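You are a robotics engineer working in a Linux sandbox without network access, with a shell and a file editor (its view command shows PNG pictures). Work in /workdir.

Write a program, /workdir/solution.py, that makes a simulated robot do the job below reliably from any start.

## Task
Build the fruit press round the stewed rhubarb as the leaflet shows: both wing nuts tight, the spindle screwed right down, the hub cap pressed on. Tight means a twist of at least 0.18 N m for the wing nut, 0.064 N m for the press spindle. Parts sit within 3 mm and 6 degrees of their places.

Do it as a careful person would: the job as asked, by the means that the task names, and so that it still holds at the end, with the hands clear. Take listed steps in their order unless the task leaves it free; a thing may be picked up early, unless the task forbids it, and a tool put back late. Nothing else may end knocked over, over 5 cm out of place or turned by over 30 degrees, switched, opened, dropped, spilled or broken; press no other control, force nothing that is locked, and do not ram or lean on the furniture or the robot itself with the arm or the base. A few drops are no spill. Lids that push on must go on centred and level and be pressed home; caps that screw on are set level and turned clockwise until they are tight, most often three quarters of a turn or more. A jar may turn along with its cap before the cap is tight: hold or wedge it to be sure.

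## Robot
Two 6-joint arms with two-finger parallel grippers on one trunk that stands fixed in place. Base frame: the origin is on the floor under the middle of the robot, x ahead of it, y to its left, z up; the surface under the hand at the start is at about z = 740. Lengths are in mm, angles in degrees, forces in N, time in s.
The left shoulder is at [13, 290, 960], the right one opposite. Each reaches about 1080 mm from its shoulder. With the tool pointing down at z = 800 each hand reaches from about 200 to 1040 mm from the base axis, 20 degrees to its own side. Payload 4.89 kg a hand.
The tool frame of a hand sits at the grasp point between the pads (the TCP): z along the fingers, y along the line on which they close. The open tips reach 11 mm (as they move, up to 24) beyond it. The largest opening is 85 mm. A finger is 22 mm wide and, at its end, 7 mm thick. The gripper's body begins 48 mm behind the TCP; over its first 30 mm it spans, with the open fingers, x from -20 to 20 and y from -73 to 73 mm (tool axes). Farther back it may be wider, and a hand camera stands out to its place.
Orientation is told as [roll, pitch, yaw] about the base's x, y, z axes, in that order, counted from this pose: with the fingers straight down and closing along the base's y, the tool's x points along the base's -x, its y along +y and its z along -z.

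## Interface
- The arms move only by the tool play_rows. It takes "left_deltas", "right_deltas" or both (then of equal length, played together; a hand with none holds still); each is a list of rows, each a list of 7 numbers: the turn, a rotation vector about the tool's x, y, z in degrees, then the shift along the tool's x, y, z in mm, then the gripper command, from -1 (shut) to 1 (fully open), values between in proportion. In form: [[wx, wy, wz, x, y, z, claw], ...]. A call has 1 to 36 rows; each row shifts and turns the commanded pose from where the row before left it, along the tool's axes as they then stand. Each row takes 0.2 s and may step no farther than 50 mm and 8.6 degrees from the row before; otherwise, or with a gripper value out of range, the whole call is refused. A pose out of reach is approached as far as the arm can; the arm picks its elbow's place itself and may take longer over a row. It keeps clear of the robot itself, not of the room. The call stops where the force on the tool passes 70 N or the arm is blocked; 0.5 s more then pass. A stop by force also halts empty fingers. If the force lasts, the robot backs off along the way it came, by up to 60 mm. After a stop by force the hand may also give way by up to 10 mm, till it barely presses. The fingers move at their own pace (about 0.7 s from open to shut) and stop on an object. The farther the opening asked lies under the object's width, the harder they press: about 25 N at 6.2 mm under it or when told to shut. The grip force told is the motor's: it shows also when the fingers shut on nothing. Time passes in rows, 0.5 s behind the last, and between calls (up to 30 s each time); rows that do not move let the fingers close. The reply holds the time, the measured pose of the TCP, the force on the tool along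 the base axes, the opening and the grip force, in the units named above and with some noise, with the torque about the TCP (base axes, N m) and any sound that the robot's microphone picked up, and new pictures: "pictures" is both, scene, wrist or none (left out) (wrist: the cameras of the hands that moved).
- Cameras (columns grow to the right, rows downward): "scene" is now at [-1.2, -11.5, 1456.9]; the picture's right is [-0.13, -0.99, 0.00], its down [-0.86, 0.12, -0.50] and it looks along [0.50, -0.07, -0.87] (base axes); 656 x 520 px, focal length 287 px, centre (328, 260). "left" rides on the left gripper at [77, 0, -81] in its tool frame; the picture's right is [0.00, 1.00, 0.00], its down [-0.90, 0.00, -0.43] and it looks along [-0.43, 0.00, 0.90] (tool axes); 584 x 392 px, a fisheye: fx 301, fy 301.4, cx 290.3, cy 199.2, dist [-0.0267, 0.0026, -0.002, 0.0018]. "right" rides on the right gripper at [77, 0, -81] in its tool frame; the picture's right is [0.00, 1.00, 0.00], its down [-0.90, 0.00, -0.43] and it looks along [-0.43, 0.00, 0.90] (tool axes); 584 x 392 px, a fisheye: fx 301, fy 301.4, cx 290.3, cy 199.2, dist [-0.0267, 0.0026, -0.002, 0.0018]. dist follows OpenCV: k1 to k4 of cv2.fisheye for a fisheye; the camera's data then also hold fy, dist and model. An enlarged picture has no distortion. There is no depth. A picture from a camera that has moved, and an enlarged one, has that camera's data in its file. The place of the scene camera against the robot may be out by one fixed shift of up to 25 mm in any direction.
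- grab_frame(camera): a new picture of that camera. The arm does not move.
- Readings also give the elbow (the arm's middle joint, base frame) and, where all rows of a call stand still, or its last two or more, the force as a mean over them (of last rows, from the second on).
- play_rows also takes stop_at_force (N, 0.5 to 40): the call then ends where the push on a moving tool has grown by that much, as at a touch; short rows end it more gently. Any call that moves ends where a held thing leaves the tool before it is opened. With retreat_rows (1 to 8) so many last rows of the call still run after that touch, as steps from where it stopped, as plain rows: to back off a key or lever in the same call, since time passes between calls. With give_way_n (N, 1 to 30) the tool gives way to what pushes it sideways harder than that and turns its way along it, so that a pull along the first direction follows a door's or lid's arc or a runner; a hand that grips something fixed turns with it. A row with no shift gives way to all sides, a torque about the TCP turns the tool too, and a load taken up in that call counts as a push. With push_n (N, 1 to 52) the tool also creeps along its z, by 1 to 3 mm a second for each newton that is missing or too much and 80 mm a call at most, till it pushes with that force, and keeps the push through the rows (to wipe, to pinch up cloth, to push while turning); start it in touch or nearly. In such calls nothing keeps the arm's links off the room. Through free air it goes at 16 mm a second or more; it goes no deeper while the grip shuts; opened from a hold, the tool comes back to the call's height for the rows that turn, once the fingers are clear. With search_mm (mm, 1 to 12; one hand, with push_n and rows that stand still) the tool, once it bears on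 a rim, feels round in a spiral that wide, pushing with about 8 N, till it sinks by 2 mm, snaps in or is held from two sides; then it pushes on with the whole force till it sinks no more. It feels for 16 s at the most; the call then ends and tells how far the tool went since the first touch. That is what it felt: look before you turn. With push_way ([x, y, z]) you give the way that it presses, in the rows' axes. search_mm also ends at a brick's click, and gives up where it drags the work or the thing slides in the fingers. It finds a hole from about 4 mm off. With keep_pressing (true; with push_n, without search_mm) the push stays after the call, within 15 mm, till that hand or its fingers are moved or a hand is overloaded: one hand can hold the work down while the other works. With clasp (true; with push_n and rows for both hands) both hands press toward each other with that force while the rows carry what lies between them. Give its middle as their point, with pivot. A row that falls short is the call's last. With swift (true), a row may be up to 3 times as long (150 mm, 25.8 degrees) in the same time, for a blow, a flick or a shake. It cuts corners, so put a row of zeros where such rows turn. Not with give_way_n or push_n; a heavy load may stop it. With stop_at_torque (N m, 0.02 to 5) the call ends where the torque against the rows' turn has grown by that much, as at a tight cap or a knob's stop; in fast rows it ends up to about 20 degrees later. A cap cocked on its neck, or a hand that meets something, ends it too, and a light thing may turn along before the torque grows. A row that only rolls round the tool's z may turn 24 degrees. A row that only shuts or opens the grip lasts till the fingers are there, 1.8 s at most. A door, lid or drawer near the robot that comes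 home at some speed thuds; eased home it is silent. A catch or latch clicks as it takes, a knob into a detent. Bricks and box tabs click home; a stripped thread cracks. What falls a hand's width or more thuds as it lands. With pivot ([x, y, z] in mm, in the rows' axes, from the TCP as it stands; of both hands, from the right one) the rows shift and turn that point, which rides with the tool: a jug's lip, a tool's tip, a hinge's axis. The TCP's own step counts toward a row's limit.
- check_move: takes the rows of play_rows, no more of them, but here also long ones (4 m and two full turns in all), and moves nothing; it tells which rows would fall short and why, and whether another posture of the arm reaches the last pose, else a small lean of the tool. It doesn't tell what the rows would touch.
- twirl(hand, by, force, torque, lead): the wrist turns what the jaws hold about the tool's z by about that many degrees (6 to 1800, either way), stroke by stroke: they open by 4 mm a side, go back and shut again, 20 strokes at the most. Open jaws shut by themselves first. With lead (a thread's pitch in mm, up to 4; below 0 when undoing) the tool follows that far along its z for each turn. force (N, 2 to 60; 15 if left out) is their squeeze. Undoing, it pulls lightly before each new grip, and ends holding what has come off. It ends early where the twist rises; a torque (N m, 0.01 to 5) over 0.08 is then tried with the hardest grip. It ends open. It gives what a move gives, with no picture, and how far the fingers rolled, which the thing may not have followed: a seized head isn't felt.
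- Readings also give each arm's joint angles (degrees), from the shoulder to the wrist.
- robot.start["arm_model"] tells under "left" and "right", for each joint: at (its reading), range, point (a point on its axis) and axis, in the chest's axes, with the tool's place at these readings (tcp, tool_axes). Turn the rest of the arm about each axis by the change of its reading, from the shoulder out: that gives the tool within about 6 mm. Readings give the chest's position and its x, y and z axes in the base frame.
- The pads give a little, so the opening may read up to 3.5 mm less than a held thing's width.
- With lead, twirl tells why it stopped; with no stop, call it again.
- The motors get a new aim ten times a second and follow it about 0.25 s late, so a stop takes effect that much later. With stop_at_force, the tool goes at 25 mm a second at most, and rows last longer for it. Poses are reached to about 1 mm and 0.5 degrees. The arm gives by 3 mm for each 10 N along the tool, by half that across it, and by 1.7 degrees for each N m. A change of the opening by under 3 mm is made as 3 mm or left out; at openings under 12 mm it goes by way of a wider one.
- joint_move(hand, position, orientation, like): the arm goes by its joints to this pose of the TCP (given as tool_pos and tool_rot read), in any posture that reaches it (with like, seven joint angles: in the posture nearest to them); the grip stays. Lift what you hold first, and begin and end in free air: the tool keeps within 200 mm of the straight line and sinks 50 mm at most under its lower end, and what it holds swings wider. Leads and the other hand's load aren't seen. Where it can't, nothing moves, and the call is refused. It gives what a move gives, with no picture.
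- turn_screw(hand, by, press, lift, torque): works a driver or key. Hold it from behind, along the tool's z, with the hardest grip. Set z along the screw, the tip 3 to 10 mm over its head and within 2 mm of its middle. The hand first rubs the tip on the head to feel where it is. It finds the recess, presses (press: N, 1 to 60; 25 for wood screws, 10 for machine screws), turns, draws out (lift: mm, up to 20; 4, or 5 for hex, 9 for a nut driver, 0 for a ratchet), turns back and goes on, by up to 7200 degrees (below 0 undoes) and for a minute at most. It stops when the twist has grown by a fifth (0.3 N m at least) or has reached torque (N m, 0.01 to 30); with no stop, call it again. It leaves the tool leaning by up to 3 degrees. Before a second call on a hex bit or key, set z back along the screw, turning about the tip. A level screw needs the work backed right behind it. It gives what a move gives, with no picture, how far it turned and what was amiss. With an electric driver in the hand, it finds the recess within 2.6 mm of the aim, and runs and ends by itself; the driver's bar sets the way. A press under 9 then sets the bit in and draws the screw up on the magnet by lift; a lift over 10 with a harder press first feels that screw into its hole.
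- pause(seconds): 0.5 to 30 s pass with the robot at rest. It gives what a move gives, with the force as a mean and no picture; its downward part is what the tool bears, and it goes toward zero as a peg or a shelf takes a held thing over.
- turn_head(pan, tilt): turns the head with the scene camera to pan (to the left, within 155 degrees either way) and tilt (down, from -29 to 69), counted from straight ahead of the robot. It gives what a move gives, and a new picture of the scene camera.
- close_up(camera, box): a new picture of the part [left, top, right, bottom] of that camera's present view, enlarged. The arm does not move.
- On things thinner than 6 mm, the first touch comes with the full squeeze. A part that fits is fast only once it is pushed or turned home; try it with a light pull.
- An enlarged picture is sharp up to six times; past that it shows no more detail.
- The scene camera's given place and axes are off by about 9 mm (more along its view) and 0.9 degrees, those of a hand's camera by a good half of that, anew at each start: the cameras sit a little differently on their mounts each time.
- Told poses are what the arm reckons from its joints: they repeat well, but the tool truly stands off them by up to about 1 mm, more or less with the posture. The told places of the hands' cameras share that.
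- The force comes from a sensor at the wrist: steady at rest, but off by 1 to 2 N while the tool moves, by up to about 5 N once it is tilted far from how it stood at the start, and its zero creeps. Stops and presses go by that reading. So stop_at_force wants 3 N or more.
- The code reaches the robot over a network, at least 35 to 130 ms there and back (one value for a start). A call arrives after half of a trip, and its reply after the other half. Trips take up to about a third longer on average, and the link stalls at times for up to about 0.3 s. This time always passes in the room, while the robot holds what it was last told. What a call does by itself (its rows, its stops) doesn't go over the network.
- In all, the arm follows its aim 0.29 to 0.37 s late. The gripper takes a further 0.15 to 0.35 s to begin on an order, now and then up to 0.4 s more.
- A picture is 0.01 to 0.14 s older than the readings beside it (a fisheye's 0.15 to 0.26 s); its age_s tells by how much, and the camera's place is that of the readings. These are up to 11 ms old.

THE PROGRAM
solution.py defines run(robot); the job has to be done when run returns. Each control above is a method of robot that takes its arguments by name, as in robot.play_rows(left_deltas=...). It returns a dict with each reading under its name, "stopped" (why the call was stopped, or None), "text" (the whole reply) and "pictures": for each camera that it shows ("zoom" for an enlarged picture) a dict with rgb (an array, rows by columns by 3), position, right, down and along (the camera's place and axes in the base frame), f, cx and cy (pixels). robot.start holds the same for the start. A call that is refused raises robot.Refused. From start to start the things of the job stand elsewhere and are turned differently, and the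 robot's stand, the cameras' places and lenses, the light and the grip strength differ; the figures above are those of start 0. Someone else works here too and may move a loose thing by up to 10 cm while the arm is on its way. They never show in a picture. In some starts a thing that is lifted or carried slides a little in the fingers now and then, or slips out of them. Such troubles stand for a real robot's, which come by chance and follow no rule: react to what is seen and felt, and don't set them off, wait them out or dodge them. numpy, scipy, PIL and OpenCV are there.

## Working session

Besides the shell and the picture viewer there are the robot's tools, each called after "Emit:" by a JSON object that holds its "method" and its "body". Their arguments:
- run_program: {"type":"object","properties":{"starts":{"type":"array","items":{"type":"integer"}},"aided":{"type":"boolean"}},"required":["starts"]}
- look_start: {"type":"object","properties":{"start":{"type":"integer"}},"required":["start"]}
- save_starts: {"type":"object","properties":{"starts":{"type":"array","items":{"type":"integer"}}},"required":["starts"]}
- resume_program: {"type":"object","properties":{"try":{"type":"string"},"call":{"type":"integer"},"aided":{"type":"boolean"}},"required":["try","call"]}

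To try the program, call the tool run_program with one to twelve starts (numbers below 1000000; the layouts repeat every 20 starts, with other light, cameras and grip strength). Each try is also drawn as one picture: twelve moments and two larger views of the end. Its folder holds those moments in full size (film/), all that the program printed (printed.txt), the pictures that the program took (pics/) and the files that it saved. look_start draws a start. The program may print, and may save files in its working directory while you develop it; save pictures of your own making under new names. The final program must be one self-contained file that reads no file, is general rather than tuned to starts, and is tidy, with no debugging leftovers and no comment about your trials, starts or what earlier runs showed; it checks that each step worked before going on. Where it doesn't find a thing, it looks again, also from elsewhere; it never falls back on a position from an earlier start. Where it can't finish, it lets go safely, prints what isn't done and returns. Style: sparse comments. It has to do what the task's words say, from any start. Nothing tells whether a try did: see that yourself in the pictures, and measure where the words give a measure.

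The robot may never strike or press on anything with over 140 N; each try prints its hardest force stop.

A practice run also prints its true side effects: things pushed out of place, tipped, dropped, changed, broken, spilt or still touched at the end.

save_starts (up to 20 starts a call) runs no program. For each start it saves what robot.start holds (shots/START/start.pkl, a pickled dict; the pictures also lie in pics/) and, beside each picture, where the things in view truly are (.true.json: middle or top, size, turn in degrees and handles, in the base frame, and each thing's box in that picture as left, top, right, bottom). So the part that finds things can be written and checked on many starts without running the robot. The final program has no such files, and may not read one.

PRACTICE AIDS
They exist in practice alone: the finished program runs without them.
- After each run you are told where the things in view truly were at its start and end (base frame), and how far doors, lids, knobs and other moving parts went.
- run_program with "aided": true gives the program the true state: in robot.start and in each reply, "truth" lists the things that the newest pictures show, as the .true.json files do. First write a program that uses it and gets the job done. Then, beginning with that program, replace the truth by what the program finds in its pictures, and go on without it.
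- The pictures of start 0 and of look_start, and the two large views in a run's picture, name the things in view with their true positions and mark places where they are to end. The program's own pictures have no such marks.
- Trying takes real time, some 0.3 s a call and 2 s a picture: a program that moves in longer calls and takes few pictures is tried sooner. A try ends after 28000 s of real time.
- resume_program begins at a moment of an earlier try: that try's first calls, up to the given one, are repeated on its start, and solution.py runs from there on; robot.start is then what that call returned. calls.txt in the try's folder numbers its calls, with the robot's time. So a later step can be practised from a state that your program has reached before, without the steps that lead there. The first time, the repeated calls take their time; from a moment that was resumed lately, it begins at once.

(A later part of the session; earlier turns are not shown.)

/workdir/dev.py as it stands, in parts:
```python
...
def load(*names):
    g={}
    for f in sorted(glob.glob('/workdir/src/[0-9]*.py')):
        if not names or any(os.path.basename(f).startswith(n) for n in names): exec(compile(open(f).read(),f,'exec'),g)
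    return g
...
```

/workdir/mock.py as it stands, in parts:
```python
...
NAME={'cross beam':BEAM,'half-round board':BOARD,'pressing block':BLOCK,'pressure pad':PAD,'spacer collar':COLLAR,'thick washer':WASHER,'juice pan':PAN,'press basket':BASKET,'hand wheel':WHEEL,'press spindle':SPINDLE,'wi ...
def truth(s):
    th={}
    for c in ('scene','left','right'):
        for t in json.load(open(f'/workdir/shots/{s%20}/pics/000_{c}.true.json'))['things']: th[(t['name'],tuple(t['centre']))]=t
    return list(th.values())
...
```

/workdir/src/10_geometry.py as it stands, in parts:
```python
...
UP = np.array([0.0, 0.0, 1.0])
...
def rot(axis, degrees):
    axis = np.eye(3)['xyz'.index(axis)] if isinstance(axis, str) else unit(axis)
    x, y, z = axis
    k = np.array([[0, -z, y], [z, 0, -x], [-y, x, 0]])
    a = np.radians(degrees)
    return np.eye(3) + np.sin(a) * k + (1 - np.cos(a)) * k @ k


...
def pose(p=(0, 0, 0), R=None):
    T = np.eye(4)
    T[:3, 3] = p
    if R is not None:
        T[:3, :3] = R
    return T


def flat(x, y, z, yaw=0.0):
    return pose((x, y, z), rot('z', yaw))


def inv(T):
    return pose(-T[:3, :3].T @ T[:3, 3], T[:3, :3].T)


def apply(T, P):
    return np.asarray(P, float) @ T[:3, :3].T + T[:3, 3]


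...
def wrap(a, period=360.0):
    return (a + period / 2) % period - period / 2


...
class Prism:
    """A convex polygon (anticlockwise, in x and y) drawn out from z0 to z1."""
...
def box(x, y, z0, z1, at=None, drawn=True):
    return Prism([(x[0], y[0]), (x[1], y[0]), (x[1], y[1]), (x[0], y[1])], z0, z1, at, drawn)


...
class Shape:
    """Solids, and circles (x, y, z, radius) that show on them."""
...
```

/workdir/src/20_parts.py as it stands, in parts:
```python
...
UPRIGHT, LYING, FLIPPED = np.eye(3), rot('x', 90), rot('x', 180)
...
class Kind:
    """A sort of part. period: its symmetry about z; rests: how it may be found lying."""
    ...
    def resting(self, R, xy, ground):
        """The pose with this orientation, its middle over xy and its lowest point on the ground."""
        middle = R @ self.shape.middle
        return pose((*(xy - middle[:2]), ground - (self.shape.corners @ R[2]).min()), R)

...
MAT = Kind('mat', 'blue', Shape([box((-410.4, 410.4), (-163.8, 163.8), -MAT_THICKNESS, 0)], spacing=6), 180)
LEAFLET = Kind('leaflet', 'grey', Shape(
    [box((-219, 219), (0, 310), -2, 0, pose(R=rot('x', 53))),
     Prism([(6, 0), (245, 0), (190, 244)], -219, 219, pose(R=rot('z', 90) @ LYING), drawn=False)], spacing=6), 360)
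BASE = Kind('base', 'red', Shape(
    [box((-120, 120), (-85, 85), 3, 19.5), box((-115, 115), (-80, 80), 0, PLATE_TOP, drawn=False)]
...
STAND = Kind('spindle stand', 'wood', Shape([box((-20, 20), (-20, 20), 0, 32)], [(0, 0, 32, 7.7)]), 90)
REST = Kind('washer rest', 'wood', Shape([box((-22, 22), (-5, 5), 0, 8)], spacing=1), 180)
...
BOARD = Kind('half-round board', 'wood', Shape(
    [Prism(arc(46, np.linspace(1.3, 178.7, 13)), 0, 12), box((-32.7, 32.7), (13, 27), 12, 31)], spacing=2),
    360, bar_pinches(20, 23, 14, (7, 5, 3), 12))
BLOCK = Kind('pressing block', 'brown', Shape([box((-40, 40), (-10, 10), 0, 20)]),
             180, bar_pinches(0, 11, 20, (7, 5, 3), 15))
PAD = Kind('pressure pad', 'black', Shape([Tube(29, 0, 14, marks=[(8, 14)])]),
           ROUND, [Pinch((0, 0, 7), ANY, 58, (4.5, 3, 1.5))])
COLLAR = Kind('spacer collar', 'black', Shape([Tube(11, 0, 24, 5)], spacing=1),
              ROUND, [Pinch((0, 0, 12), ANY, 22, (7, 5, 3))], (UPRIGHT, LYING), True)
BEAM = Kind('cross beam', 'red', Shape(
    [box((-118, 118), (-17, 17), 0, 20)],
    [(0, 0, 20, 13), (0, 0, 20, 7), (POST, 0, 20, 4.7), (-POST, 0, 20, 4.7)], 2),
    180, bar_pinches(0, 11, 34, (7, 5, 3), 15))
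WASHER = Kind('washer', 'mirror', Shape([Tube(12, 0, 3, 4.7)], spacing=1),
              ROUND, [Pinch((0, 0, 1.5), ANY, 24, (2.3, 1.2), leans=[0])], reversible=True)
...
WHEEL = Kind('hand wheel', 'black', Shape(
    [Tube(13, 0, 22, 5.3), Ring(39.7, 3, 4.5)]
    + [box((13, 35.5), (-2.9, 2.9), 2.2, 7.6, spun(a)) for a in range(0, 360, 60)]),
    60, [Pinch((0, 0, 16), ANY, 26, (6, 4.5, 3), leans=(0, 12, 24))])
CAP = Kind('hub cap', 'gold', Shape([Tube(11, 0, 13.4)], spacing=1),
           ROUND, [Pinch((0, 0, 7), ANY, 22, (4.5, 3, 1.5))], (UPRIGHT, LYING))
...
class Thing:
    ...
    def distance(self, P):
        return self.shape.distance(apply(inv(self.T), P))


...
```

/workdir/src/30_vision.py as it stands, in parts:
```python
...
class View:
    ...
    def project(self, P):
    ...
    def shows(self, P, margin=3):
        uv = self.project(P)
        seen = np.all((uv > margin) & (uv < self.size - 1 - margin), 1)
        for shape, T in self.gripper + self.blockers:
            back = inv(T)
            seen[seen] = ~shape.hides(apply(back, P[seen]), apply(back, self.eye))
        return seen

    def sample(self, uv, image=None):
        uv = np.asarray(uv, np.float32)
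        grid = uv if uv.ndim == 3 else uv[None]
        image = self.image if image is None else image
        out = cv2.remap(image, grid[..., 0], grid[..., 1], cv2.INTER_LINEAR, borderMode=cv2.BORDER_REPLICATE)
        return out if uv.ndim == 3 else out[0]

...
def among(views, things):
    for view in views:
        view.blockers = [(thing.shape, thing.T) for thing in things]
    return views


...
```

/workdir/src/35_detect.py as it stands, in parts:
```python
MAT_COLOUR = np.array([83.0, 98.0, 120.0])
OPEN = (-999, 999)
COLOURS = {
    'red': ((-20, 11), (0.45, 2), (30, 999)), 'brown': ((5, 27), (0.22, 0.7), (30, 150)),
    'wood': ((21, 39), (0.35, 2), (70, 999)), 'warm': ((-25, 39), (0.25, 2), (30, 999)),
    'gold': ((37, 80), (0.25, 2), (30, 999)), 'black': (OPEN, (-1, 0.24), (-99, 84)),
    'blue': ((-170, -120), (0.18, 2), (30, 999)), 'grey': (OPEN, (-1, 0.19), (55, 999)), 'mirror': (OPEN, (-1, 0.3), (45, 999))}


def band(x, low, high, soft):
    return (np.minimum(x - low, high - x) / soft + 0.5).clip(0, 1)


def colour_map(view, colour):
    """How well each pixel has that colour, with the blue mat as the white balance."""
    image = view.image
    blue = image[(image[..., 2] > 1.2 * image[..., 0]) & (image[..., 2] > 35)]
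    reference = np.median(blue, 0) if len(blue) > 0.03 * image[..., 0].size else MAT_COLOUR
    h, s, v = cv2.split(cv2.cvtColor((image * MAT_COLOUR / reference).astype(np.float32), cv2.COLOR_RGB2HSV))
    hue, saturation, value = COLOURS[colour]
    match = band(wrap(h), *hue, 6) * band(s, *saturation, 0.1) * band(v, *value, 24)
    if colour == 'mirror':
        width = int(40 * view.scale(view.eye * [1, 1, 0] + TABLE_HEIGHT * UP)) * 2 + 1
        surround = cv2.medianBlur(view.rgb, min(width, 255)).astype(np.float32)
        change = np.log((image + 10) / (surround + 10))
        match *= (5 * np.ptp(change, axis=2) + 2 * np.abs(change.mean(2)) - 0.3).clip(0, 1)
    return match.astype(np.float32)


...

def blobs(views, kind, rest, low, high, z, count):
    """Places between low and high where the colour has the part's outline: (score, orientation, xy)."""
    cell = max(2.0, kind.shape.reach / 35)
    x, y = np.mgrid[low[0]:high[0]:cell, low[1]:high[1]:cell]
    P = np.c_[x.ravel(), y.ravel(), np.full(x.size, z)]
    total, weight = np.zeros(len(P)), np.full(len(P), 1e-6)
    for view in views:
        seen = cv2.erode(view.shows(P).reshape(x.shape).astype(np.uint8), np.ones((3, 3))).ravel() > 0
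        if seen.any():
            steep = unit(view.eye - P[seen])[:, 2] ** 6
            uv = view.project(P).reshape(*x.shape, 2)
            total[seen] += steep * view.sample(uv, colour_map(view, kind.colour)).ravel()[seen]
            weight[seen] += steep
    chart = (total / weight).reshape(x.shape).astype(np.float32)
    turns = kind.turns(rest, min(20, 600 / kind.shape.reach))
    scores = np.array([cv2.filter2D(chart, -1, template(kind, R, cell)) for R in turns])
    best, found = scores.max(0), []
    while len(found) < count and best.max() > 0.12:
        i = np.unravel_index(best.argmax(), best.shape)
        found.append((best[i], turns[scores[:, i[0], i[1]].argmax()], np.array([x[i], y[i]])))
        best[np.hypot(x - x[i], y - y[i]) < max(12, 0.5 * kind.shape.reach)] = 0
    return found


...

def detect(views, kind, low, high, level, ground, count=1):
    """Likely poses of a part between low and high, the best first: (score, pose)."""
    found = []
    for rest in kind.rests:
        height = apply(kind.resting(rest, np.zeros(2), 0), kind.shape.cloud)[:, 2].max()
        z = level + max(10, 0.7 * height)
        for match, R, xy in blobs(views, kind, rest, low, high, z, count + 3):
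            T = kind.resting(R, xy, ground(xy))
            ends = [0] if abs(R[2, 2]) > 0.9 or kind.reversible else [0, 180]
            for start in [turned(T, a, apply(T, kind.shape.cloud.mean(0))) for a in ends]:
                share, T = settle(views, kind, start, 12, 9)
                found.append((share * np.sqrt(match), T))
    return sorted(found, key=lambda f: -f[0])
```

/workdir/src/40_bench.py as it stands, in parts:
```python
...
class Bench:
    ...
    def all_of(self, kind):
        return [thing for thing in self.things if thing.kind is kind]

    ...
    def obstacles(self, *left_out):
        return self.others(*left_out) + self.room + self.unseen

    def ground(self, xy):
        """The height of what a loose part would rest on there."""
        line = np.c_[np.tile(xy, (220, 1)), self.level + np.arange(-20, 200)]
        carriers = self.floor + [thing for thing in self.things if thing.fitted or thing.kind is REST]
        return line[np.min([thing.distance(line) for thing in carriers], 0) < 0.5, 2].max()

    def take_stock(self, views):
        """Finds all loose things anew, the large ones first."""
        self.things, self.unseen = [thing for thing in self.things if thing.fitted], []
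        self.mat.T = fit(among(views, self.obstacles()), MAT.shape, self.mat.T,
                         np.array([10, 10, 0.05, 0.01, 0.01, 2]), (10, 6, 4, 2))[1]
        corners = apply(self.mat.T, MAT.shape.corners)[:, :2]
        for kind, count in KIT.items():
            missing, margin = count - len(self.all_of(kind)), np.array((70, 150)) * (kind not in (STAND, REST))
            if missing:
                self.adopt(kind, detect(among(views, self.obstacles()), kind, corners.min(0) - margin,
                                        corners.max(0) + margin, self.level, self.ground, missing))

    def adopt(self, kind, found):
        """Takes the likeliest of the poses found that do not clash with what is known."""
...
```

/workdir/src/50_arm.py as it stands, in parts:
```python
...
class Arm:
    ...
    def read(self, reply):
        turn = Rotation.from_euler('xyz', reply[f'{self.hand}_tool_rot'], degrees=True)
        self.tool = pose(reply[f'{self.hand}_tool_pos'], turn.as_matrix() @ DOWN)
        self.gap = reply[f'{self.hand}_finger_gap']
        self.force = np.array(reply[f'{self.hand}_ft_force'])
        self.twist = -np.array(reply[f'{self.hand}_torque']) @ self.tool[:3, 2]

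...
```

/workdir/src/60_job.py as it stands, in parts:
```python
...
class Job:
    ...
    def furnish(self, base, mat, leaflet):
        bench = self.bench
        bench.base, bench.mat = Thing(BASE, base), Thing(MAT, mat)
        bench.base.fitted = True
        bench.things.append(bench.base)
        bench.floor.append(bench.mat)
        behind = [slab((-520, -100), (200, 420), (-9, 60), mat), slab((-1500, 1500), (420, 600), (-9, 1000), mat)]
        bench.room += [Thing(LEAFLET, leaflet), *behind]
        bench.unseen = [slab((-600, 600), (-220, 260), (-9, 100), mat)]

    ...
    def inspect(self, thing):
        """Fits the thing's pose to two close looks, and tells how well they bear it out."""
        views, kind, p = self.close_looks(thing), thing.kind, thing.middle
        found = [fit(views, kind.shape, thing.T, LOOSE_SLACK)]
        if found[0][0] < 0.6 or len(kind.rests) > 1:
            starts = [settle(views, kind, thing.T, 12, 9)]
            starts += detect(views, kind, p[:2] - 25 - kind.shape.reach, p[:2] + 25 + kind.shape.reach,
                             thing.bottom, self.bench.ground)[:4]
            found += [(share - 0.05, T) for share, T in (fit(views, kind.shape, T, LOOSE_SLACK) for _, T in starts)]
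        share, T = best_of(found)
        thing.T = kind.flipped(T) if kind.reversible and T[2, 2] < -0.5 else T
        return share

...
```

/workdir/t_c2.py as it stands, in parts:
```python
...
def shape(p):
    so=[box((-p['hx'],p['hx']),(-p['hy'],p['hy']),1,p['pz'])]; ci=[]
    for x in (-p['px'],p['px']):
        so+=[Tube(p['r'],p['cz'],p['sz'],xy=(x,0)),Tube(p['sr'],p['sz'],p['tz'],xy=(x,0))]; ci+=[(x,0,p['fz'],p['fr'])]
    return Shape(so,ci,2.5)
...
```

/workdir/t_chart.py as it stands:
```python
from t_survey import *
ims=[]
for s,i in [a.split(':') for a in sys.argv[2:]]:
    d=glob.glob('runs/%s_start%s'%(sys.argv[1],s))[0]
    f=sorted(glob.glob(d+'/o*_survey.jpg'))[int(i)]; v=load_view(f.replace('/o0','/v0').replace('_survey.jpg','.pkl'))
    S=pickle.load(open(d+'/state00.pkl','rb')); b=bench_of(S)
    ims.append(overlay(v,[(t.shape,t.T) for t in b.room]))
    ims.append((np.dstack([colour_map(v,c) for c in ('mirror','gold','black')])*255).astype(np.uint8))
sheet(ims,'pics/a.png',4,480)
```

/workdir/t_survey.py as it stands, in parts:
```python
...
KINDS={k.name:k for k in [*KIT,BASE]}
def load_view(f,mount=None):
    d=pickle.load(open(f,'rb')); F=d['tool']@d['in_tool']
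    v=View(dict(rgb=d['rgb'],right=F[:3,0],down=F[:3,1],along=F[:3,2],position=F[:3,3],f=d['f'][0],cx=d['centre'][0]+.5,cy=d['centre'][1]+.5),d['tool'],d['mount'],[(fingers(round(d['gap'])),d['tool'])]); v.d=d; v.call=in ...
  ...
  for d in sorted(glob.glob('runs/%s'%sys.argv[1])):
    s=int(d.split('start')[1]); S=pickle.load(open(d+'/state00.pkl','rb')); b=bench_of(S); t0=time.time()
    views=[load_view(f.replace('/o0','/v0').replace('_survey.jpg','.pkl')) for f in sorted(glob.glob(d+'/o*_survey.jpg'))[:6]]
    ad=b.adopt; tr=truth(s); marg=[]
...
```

View /workdir/pics/a.png

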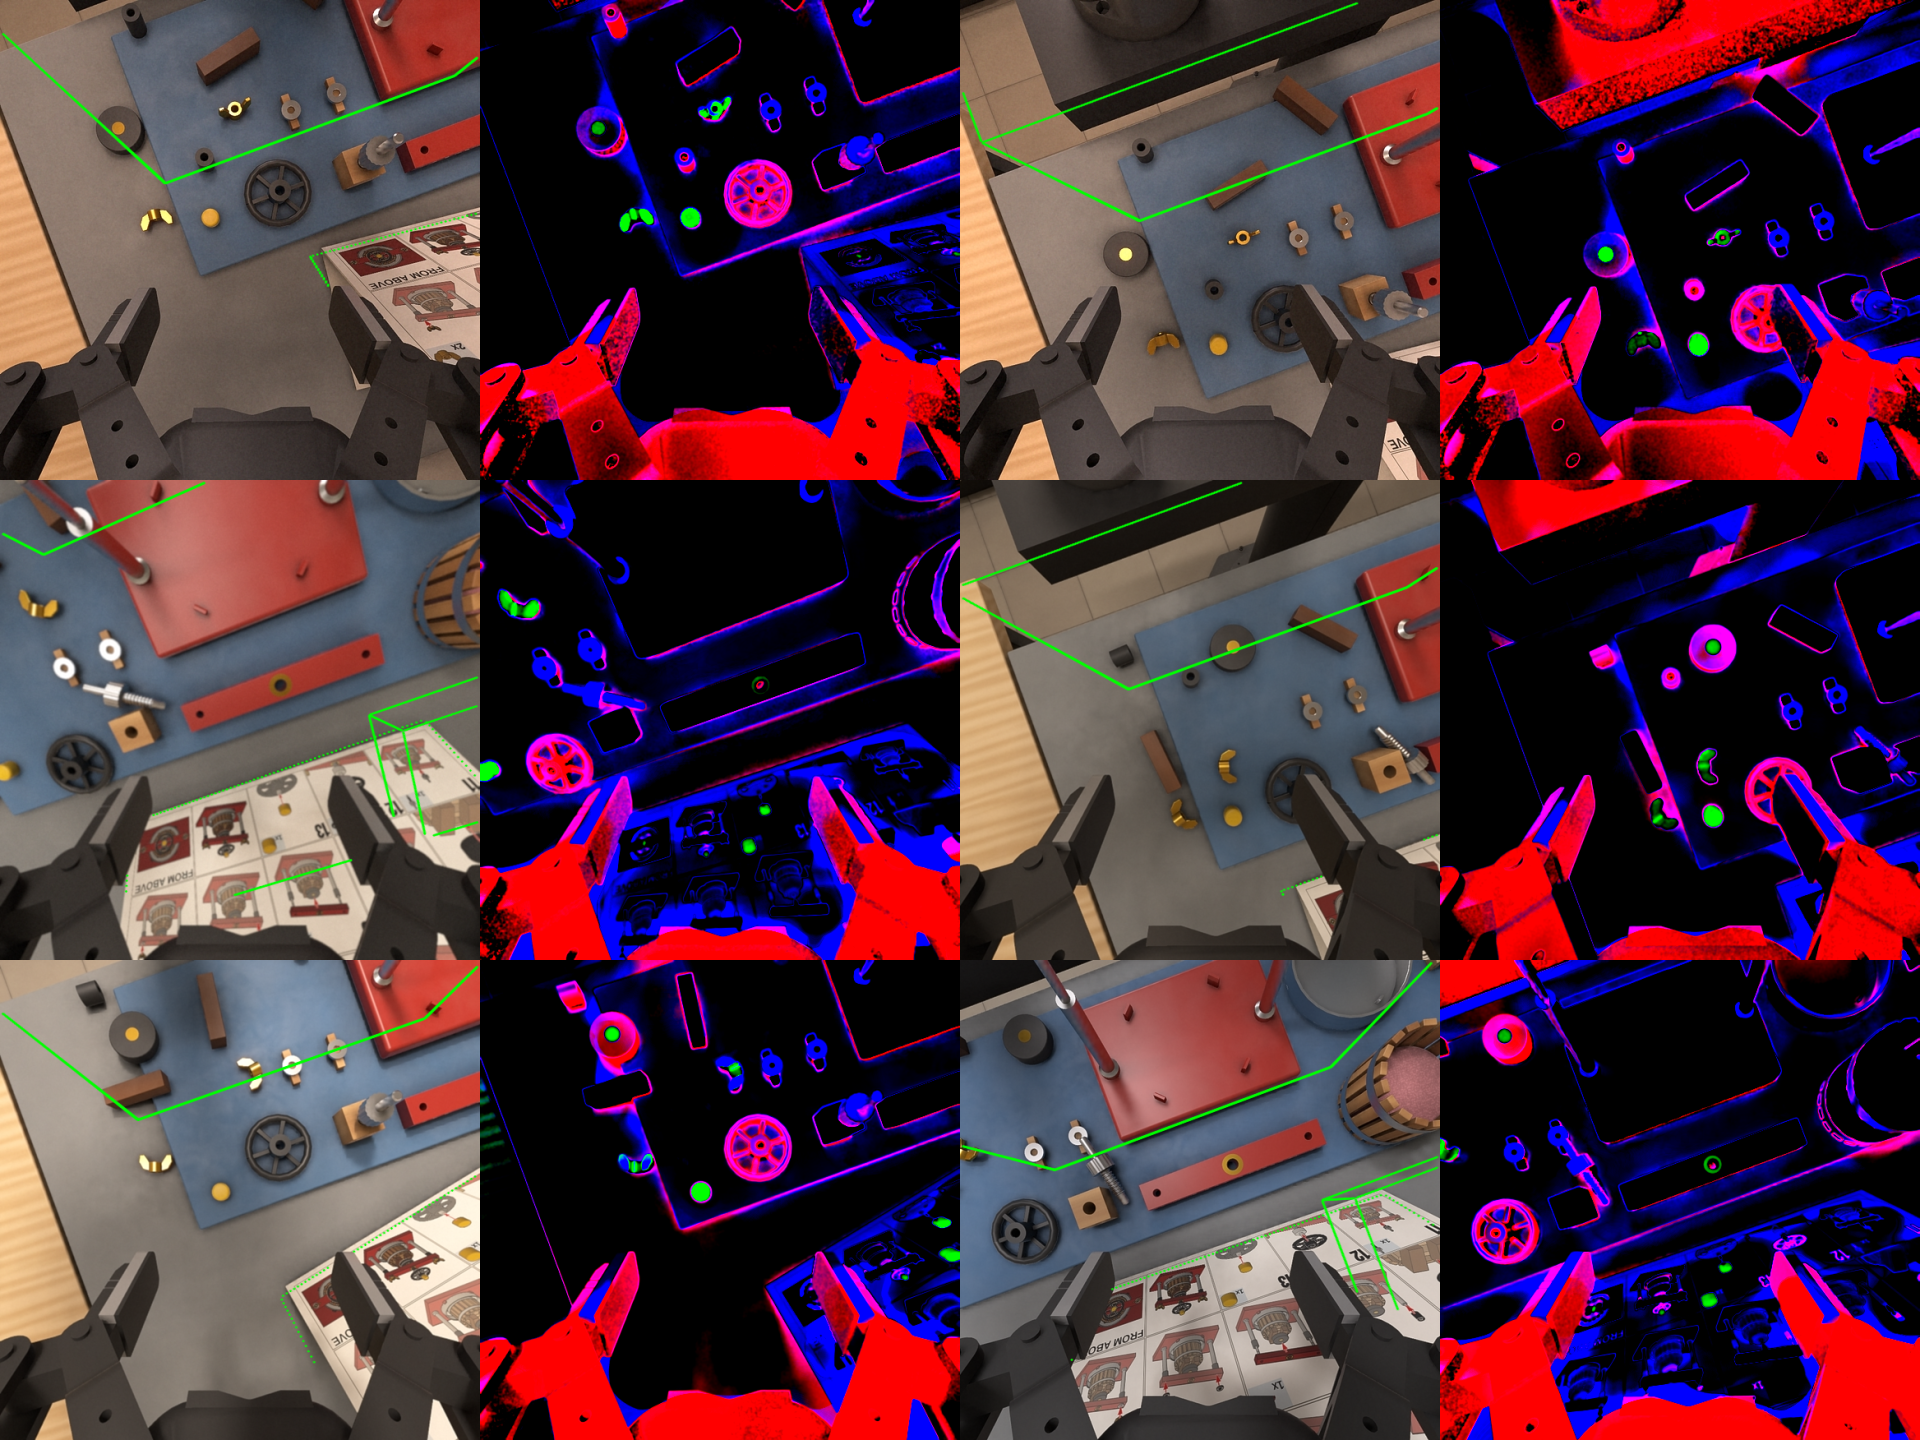

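```bash
cd /workdir && export OMP_NUM_THREADS=1 && python3 - <<'E'
p='src/35_detect.py'; s=open(p).read()
a=s.index("COLOURS = {"); b=s.index("def band(")
s=s[:a]+'''COLOURS = {
    'red': ((-20, 11), (0.45, 2), (30, 999)), 'brown': ((5, 27), (0.22, 0.7), (30, 150)),
    'wood': ((21, 39), (0.35, 2), (70, 999)), 'warm': ((-25, 39), (0.25, 2), (30, 999)),
    'gold': ((37, 80), (0.2, 2), (30, 999)), 'blue': ((-170, -120), (0.18, 2), (30, 999)),
    'black': (OPEN, (-1, 0.24), (-99, 95)), 'grey': (OPEN, (-1, 0.19), (55, 999)),
    'mirror': (OPEN, (-1, 0.3), (45, 999))}


'''+s[b:]
s=s.replace("band(v, *value, 24)","band(v, *value, 70 if colour == 'black' else 24)")
s=s.replace("def blobs(views, kind, rest, low, high, z, count):","def blobs(views, kind, rest, low, high, z, count, prior=lambda P: 1):")
s=s.replace("chart = (total / weight).reshape","chart = (prior(P) * total / weight).reshape")
s=s.replace("def detect(views, kind, low, high, level, ground, count=1):","def detect(views, kind, low, high, level, bench, count=1):")
s=s.replace("blobs(views, kind, rest, low, high, z, count + 3):","blobs(views, kind, rest, low, high, z, count + 3, lambda P: bench.trust(kind, P)):")
s=s.replace("kind.resting(R, xy, ground(xy))","kind.resting(R, xy, bench.ground(xy))")
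open(p,'w').write(s)
p='src/40_bench.py'; s=open(p).read()
s=s.replace("self.level, self.ground, missing)","self.level, self, missing)")
s=s.replace("    def take_stock(",'''    def trust(self, kind, P):
        """Bright steel is easily mistaken off the blue mat, and the wooden holders stand on it."""
        on_mat = self.mat.distance(P * [1, 1, 0] + (self.level - 4) * UP) < -3
        return np.where(on_mat, 1, 0 if kind in (STAND, REST) else 0.4 if kind.colour == 'mirror' else 1)

    def take_stock(''')
s=s.replace('''            missing, margin = count - len(self.all_of(kind)), np.array((70, 150)) * (kind not in (STAND, REST))
            if missing:
                self.adopt(kind, detect(among(views, self.obstacles()), kind, corners.min(0) - margin,
                                        corners.max(0) + margin, self.level, self, missing))
''','''            missing = count - len(self.all_of(kind))
            if missing:
                self.adopt(kind, detect(among(views, self.obstacles()), kind, low, high, self.level, self, missing))
''')
s=s.replace("[:, :2]\n        for kind, count","[:, :2]\n        low, high = corners.min(0) - (60, 150), corners.max(0) + (90, 100)\n        for kind, count")
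open(p,'w').write(s)
p='src/60_job.py'; s=open(p).read()
s=s.replace("thing.bottom, self.bench.ground)[:4]","thing.bottom, self.bench)[:4]")
s=s.replace("bench.room += [Thing(LEAFLET, leaflet), *behind]","bench.room += [Thing(EASEL, leaflet), *behind]")
open(p,'w').write(s)
p='src/20_parts.py'; s=open(p).read()
a=s.index("LEAFLET = Kind("); b=s.index("BASE = Kind(")
s=s[:a]+'''LEAFLET = Kind('leaflet', 'grey', Shape([box((-219, 219), (0, 310), -2, 0, pose(R=rot('x', 53)))], spacing=6), 360)
EASEL = Kind('room round the leaflet', None, Shape(
    [Prism([(-16, 0), (260, 0), (200, 260), (178, 260)], -234, 234, pose(R=rot('z', 90) @ LYING))]))
'''+s[b:]
open(p,'w').write(s)
E
(python3 t_survey.py '015_start4[0-4]' rest > /tmp/a.txt &  python3 t_survey.py '015_start4[5-9]' rest > /tmp/b.txt; wait); cat /tmp/a.txt /tmp/b.txt
```

```text
    washer rest []
40 ['washer rest missing'] ['beam 0.71/0.46', 'spindle 0.30/0.20', 'nut 0.32/0.30', 'collar 0.65/0.44', 'rest 0.00/0.00'] 39s
    washer rest [('0.37', [497.0, -228.0, 754.0], 1, 0), ('0.36', [497.0, -288.0, 753.0], 1, 0), ('0.24', [515.0, -377.0, 756.0], 1, 90), ('0.18', [525.0, -365.0, 756.0], 2, 81), ('0.00', [516.0, -380.0, 755.0], 0, 94)]
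41 [] ['beam 0.58/0.41', 'nut 0.41/0.41', 'rest 0.36/0.24'] 38s
    washer rest [('0.40', [395.0, -239.0, 752.0], 0, 0), ('0.37', [395.0, -179.0, 752.0], 1, 0), ('0.22', [481.0, -195.0, 761.0], 1, 87), ('0.21', [408.0, -242.0, 757.0], 2, 13), ('0.20', [393.0, -240.0, 748.0], 3, 5)]
42 [] [] 43s
    washer rest [('0.39', [696.0, -230.0, 753.0], 1, 0), ('0.32', [696.0, -290.0, 753.0], 1, 0), ('0.18', [685.0, -291.0, 753.0], 1, 11), ('0.17', [708.0, -227.0, 757.0], 0, 13), ('0.17', [684.0, -229.0, 753.0], 4, 12)]
43 ['spindle off 18 at [ 740. -251.  764.]', 'spacer collar off 339 at [ 874. -608.  751.]', 'washer missing', 'washer off 86 at [ 777. -208.  746.]'] ['beam 0.62/0.46', 'collar 0.00/0.45', 'washer 0.00/0.37'] 37s
    washer rest [('0.45', [446.0, -289.0, 753.0], 1, 0), ('0.42', [446.0, -229.0, 753.0], 2, 0), ('0.36', [446.0, -289.0, 753.0], 1, 0), ('0.21', [458.0, -226.0, 758.0], 1, 13), ('0.20', [436.0, -290.0, 753.0], 3, 9)]
44 ['spacer collar off 16 at [ 303. -491.  763.]', 'washer off 85 at [ 511. -344.  757.]', 'washer off 105 at [ 525. -356.  746.]'] ['beam 0.57/0.38', 'collar 0.00/0.36', 'washer 0.00/0.29'] 39s
    washer rest [('0.32', [496.0, -229.0, 752.0], 1, 0), ('0.31', [496.0, -289.0, 752.0], 0, 0), ('0.19', [498.0, -290.0, 756.0], 2, 5), ('0.18', [508.0, -226.0, 757.0], 1, 13), ('0.15', [489.0, -291.0, 753.0], 2, 8)]
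45 [] ['cap 0.70/0.48', 'collar 0.51/0.39'] 39s
    washer rest [('0.36', [547.0, -128.0, 754.0], 1, 0), ('0.35', [546.0, -188.0, 754.0], 1, 0), ('0.25', [547.0, -124.0, 750.0], 7, 5), ('0.23', [559.0, -189.0, 753.0], 2, 13), ('0.18', [538.0, -124.0, 747.0], 5, 12)]
46 ['spacer collar off 172 at [ 614. -233.  748.]'] ['beam 0.69/0.47', 'collar 0.00/0.38'] 38s
    washer rest [('0.00', [481.0, 336.0, 753.0], 0, 954), ('0.00', [519.0, 332.0, 753.0], 0, 973), ('0.00', [489.0, 326.0, 753.0], 0, 955), ('0.00', [505.0, 360.0, 753.0], 0, 975), ('0.00', [477.0, 348.0, 753.0], 0, 957)]
47 ['spacer collar off 12 at [ 212. -136.  753.]', 'washer rest missing'] ['spindle 0.32/0.23', 'collar 0.00/0.32', 'rest 0.00/0.00'] 41s
    washer rest []
48 ['wing nut off 9 at [ 486. -283.  752.]', 'washer rest missing'] ['stand 0.24/0.00', 'nut 0.00/0.21', 'collar 0.36/0.30', 'rest 0.00/0.00', 'washer 0.46/0.30'] 38s
    washer rest [('0.43', [396.0, -279.0, 753.0], 1, 0), ('0.27', [489.0, -275.0, 747.0], 6, 0), ('0.24', [407.0, -276.0, 757.0], 1, 13), ('0.24', [386.0, -279.0, 753.0], 5, 10), ('0.21', [490.0, -274.0, 763.0], 1, 16)]
49 ['spindle off 208 at [ 292. -231.  820.]', 'washer off 225 at [ 253. -105.  749.]'] ['stand 0.18/0.17', 'spindle 0.00/0.22', 'rest 0.27/0.00', 'washer 0.00/0.21'] 37s
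```

```bash
cd /workdir && export OMP_NUM_THREADS=1 && cat > t_hsv.py <<'E'
from t_survey import *
import collections
PTS={REST:[(-17,0,8),(17,0,8)],STAND:[(14,14,32),(-14,-14,32),(14,-14,32),(-14,14,32)],BLOCK:[(x,0,20) for x in(-25,0,25)],BOARD:[(0,20,31),(20,20,31),(0,7,12),(0,37,12)],PAD:[(18,0,14),(-18,0,14),(0,18,14)],BEAM:[(50,0,20),(-50,0,20)],CAP:[(0,0,13.4)],COLLAR:[(8,0,24),(-8,0,24)],WASHER:[(8,0,3),(-8,0,3)],WHEEL:[(9,0,22),(-9,0,22)]}
out=collections.defaultdict(list)
for d in sorted(glob.glob('runs/%s'%sys.argv[1])):
    s=int(d.split('start')[1]); S=pickle.load(open(d+'/state00.pkl','rb')); tr=truth(s); B=S['things'][0][1]
    th=[Thing(KINDS[n],T) for n,T,f in S['things']]
    th=[t for t in th if t.kind in PTS and t.kind is not REST and (t.kind in(STAND,CAP) or min(np.linalg.norm(t.middle-x['centre']) for x in tr if NAME[x['name']] is t.kind)<5)]
    th+=[Thing(REST,flat(*x['centre'][:2],749)) for x in tr if 'washer' in x['name']]
    for f in sorted(glob.glob(d+'/o*_survey.jpg'))[:6]:
        v=load_view(f.replace('/o0','/v0').replace('_survey.jpg','.pkl')); image=v.image
        blue=image[(image[...,2]>1.2*image[...,0])&(image[...,2]>35)]; ref=np.median(blue,0) if len(blue)>.03*image[...,0].size else MAT_COLOUR
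        hsv=cv2.cvtColor((image*MAT_COLOUR/ref).astype(np.float32),cv2.COLOR_RGB2HSV); hsv[...,0]=wrap(hsv[...,0])
        P=apply(S['mat'],[(440,y,-9) for y in(-100,-50,0,50,100)]); ok=v.shows(P)
        if ok.any(): out['table'].append((s,*np.median(v.sample(v.project(P[ok]),hsv),0)))
        for t in th:
            P=apply(t.T,PTS[t.kind]); ok=v.shows(P)
            if ok.any(): out[t.kind.name].append((s,*np.median(v.sample(v.project(P[ok]),hsv),0)))
    print(s,ref.round(),len(blue)/584**2)
for k,l in out.items():
    l=np.array(l); print(k,len(l),'h',np.percentile(l[:,1],[2,15,50,85,98]).round(),'s',np.percentile(l[:,2],[2,15,50,85,98]).round(2),'v',np.percentile(l[:,3],[2,15,50,85,98]).round())
E
python3 t_hsv.py '015_*'
```

```text
40 [ 68.  81. 100.] 0.1526933993244511
41 [ 75.  86. 100.] 0.15223892850440984
42 [68. 81. 94.] 0.15193399324451118
43 [ 83.  97. 112.] 0.18853502064177144
44 [ 89. 102. 123.] 0.16499050009382624
45 [ 99. 109. 126.] 0.12134957309063614
46 [ 76.  91. 114.] 0.16446272752861701
47 [ 73.  90. 111.] 0.17096605835991743
48 [112. 132. 159.] 0.15430896978795272
49 [ 69.  86. 104.] 0.15928176018014636
cross beam 39 h [3. 4. 4. 5. 9.] s [0.45 0.55 0.68 0.76 0.78] v [107. 163. 178. 194. 204.]
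pressure pad 27 h [12. 14. 17. 21. 21.] s [0.09 0.1  0.12 0.14 0.16] v [51. 62. 71. 84. 90.]
pressing block 60 h [17. 18. 19. 20. 21.] s [0.37 0.4  0.44 0.49 0.56] v [ 85.  94. 111. 125. 135.]
spindle stand 39 h [ 5. 27. 28. 29. 29.] s [0.28 0.46 0.52 0.54 0.55] v [140. 157. 188. 206. 219.]
washer 61 h [-99.  13.  19.  23.  25.] s [0.03 0.07 0.11 0.16 0.21] v [114. 130. 196. 239. 265.]
washer rest 78 h [25. 26. 27. 28. 29.] s [0.39 0.46 0.48 0.52 0.53] v [150. 166. 180. 197. 206.]
hand wheel 30 h [11. 14. 18. 24. 28.] s [0.08 0.09 0.12 0.18 0.2 ] v [47. 53. 71. 86. 93.]
table 20 h [17. 18. 20. 23. 27.] s [0.08 0.09 0.11 0.12 0.16] v [ 87. 103. 114. 129. 141.]
hub cap 23 h [39. 39. 41. 42. 44.] s [0.59 0.61 0.75 0.83 0.85] v [185. 199. 218. 236. 244.]
spacer collar 39 h [ 0. 11. 15. 20. 23.] s [0.07 0.08 0.1  0.14 0.16] v [42. 59. 69. 83. 94.]
half-round board 35 h [27. 27. 28. 29. 31.] s [0.47 0.5  0.52 0.56 0.58] v [126. 157. 175. 185. 190.]
```

```bash
cd /workdir && export OMP_NUM_THREADS=1 && python3 - <<'E'
p='src/40_bench.py'; s=open(p).read()
s=s.replace("on_mat = self.mat.distance(P * [1, 1, 0] + (self.level - 4) * UP) < -3","on_mat = np.all(np.abs(apply(inv(self.mat.T), P)[:, :2]) < MAT.shape.corners.max(0)[:2] - 3, 1)")
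open(p,'w').write(s)
E
(python3 t_survey.py '015_start4[0-4]' collar > /tmp/a.txt &  python3 t_survey.py '015_start4[5-9]' collar > /tmp/b.txt; wait); cat /tmp/a.txt /tmp/b.txt
```

```text
    spacer collar [('0.67', [296.0, -430.0, 761.0], 1, 1), ('0.65', [242.0, -468.0, 760.0], 1, 1), ('0.44', [155.0, -544.0, 746.0], 90, 116), ('0.43', [297.0, -429.0, 762.0], 97, 2), ('0.40', [239.0, -470.0, 757.0], 90, 5), ('0.32', [172.0, -609.0, 744.0], 93, 158), ('0.29', [458.0, -338.0, 768.0], 89, 187)]
40 [] ['beam 0.71/0.46', 'spindle 0.38/0.29', 'nut 0.32/0.30', 'collar 0.65/0.44', 'rest 0.22/0.17'] 41s
    spacer collar [('0.76', [544.0, -421.0, 762.0], 1, 3), ('0.75', [457.0, -424.0, 762.0], 2, 3), ('0.46', [544.0, -421.0, 758.0], 85, 4), ('0.37', [644.0, 326.0, 751.0], 1, 756), ('0.36', [458.0, -422.0, 760.0], 90, 4), ('0.36', [571.0, -313.0, 754.0], 92, 114), ('0.34', [571.0, -315.0, 752.0], 3, 113)]
41 [] ['beam 0.58/0.41', 'nut 0.41/0.41', 'rest 0.36/0.24'] 41s
    spacer collar [('0.72', [240.0, -373.0, 761.0], 1, 0), ('0.62', [224.0, -323.0, 761.0], 1, 1), ('0.43', [242.0, -373.0, 763.0], 85, 3), ('0.36', [515.0, -288.0, 758.0], 91, 288), ('0.34', [472.0, -268.0, 767.0], 87, 254), ('0.34', [245.0, -371.0, 765.0], 91, 7), ('0.29', [457.0, -285.0, 754.0], 3, 235)]
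42 ['washer rest missing'] ['rest 0.00/0.00'] 39s
    spacer collar [('0.62', [615.0, -363.0, 760.0], 1, 1), ('0.45', [874.0, -608.0, 751.0], 3, 339), ('0.33', [787.0, -330.0, 762.0], 2, 176), ('0.32', [790.0, -323.0, 750.0], 90, 180), ('0.32', [616.0, -363.0, 759.0], 90, 2), ('0.29', [813.0, -368.0, 756.0], 90, 199), ('0.29', [475.0, -603.0, 751.0], 91, 136)]
43 ['spindle off 18 at [ 740. -251.  764.]', 'spacer collar off 339 at [ 874. -608.  751.]', 'washer off 465 at [826. 216. 745.]', 'washer off 86 at [ 777. -208.  746.]'] ['beam 0.62/0.46', 'collar 0.00/0.45', 'washer 0.00/0.37'] 37s
    spacer collar [('0.69', [354.0, -419.0, 762.0], 1, 2), ('0.40', [356.0, -420.0, 760.0], 88, 3), ('0.37', [303.0, -491.0, 763.0], 94, 16), ('0.36', [508.0, -339.0, 756.0], 90, 175), ('0.34', [552.0, -359.0, 753.0], 90, 208), ('0.33', [302.0, -491.0, 759.0], 8, 13), ('0.28', [568.0, -335.0, 753.0], 88, 232)]
44 ['spacer collar off 16 at [ 303. -491.  763.]', 'washer off 202 at [ 513. -479.  748.]', 'washer off 445 at [296. 189. 744.]'] ['beam 0.57/0.38', 'collar 0.00/0.36', 'washer 0.00/0.33'] 39s
    spacer collar [('0.65', [577.0, -448.0, 760.0], 3, 3), ('0.58', [579.0, -451.0, 746.0], 84, 16), ('0.51', [405.0, -496.0, 750.0], 93, 2), ('0.39', [616.0, -334.0, 760.0], 89, 123), ('0.30', [558.0, -333.0, 754.0], 1, 118), ('0.28', [556.0, -335.0, 763.0], 89, 117), ('0.27', [579.0, -363.0, 758.0], 91, 87)]
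45 [] ['cap 0.70/0.48', 'collar 0.51/0.39'] 42s
    spacer collar [('0.70', [380.0, -314.0, 758.0], 2, 4), ('0.38', [614.0, -233.0, 748.0], 90, 172), ('0.34', [379.0, -315.0, 758.0], 90, 3), ('0.27', [326.0, -267.0, 752.0], 89, 73), ('0.24', [327.0, 46.0, 753.0], 87, 366), ('0.22', [325.0, 33.0, 758.0], 1, 353), ('0.18', [326.0, -259.0, 758.0], 1, 79)]
46 ['spacer collar off 172 at [ 614. -233.  748.]'] ['beam 0.69/0.47', 'collar 0.00/0.38'] 40s
    spacer collar [('0.69', [358.0, -345.0, 761.0], 0, 2), ('0.35', [212.0, -136.0, 753.0], 84, 12), ('0.34', [207.0, -137.0, 742.0], 4, 10), ('0.32', [505.0, -287.0, 757.0], 1, 160), ('0.32', [206.0, -137.0, 742.0], 4, 10), ('0.31', [359.0, -343.0, 749.0], 92, 12), ('0.31', [489.0, -299.0, 759.0], 89, 141)]
47 ['spacer collar off 12 at [ 212. -136.  753.]', 'washer rest missing'] ['spindle 0.32/0.23', 'collar 0.00/0.32', 'rest 0.00/0.00'] 38s
    spacer collar [('0.60', [354.0, -178.0, 761.0], 2, 1), ('0.36', [327.0, -448.0, 753.0], 93, 7), ('0.34', [354.0, -177.0, 759.0], 82, 3), ('0.32', [326.0, -447.0, 752.0], 3, 6), ('0.30', [558.0, -284.0, 754.0], 2, 231), ('0.29', [571.0, -267.0, 757.0], 90, 235), ('0.27', [577.0, -314.0, 749.0], 90, 262)]
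48 ['wing nut off 9 at [ 486. -283.  752.]'] ['stand 0.24/0.19', 'nut 0.00/0.21', 'collar 0.36/0.30'] 39s
    spacer collar [('0.77', [418.0, -460.0, 761.0], 0, 2), ('0.64', [228.0, -482.0, 762.0], 1, 2), ('0.50', [419.0, -460.0, 758.0], 84, 3), ('0.41', [231.0, -482.0, 765.0], 86, 6), ('0.32', [504.0, -372.0, 768.0], 96, 125), ('0.31', [175.0, -653.0, 751.0], 92, 178), ('0.30', [185.0, -654.0, 751.0], 2, 176)]
49 [] [] 37s
```

```bash
cd /workdir && export OMP_NUM_THREADS=1 && sed -i 's/z = level + max(10, 0.7 \* height)/z = level + max(12, 0.7 * height)/' src/35_detect.py && python3 t_chart.py 015 43:2 43:3 46:2 46:3 && (python3 t_survey.py '015_start4[34]' washer > /tmp/a.txt &  python3 t_survey.py '015_start4[27]' rest > /tmp/b.txt; wait); cat /tmp/a.txt /tmp/b.txt
```

```text
    washer [('0.75', [696.0, -290.0, 760.0], 0, 2), ('0.70', [696.0, -230.0, 759.0], 3, 1), ('0.33', [827.0, 217.0, 745.0], 0, 467), ('0.31', [777.0, -208.0, 744.0], 1, 86), ('0.16', [687.0, 346.0, 751.0], 0, 576)]
43 ['spindle off 18 at [ 740. -251.  764.]', 'spacer collar off 339 at [ 874. -608.  751.]'] ['beam 0.62/0.46', 'collar 0.00/0.45'] 34s
    washer [('0.81', [446.0, -229.0, 759.0], 4, 2), ('0.74', [446.0, -289.0, 759.0], 1, 2), ('0.32', [513.0, -479.0, 748.0], 1, 202), ('0.30', [296.0, 188.0, 745.0], 0, 444), ('0.16', [319.0, -480.0, 741.0], 1, 229)]
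44 ['spacer collar off 16 at [ 303. -491.  763.]'] ['beam 0.57/0.38', 'collar 0.00/0.36'] 39s
    washer rest [('0.00', [285.0, 326.0, 755.0], 0, 870), ('0.00', [329.0, 326.0, 755.0], 0, 885), ('0.00', [311.0, 326.0, 755.0], 0, 879), ('0.00', [299.0, 326.0, 755.0], 0, 875), ('0.00', [307.0, 360.0, 755.0], 0, 891)]
42 ['washer rest missing'] ['rest 0.00/0.00'] 35s
    washer rest [('0.00', [391.0, 358.0, 754.0], 0, 922), ('0.00', [481.0, 336.0, 753.0], 0, 954), ('0.00', [499.0, 370.0, 753.0], 0, 976), ('0.00', [381.0, 350.0, 754.0], 0, 914), ('0.00', [489.0, 326.0, 753.0], 0, 955)]
47 ['spacer collar off 12 at [ 212. -136.  753.]', 'washer rest missing'] ['spindle 0.32/0.23', 'collar 0.00/0.32', 'rest 0.00/0.00'] 38s
```

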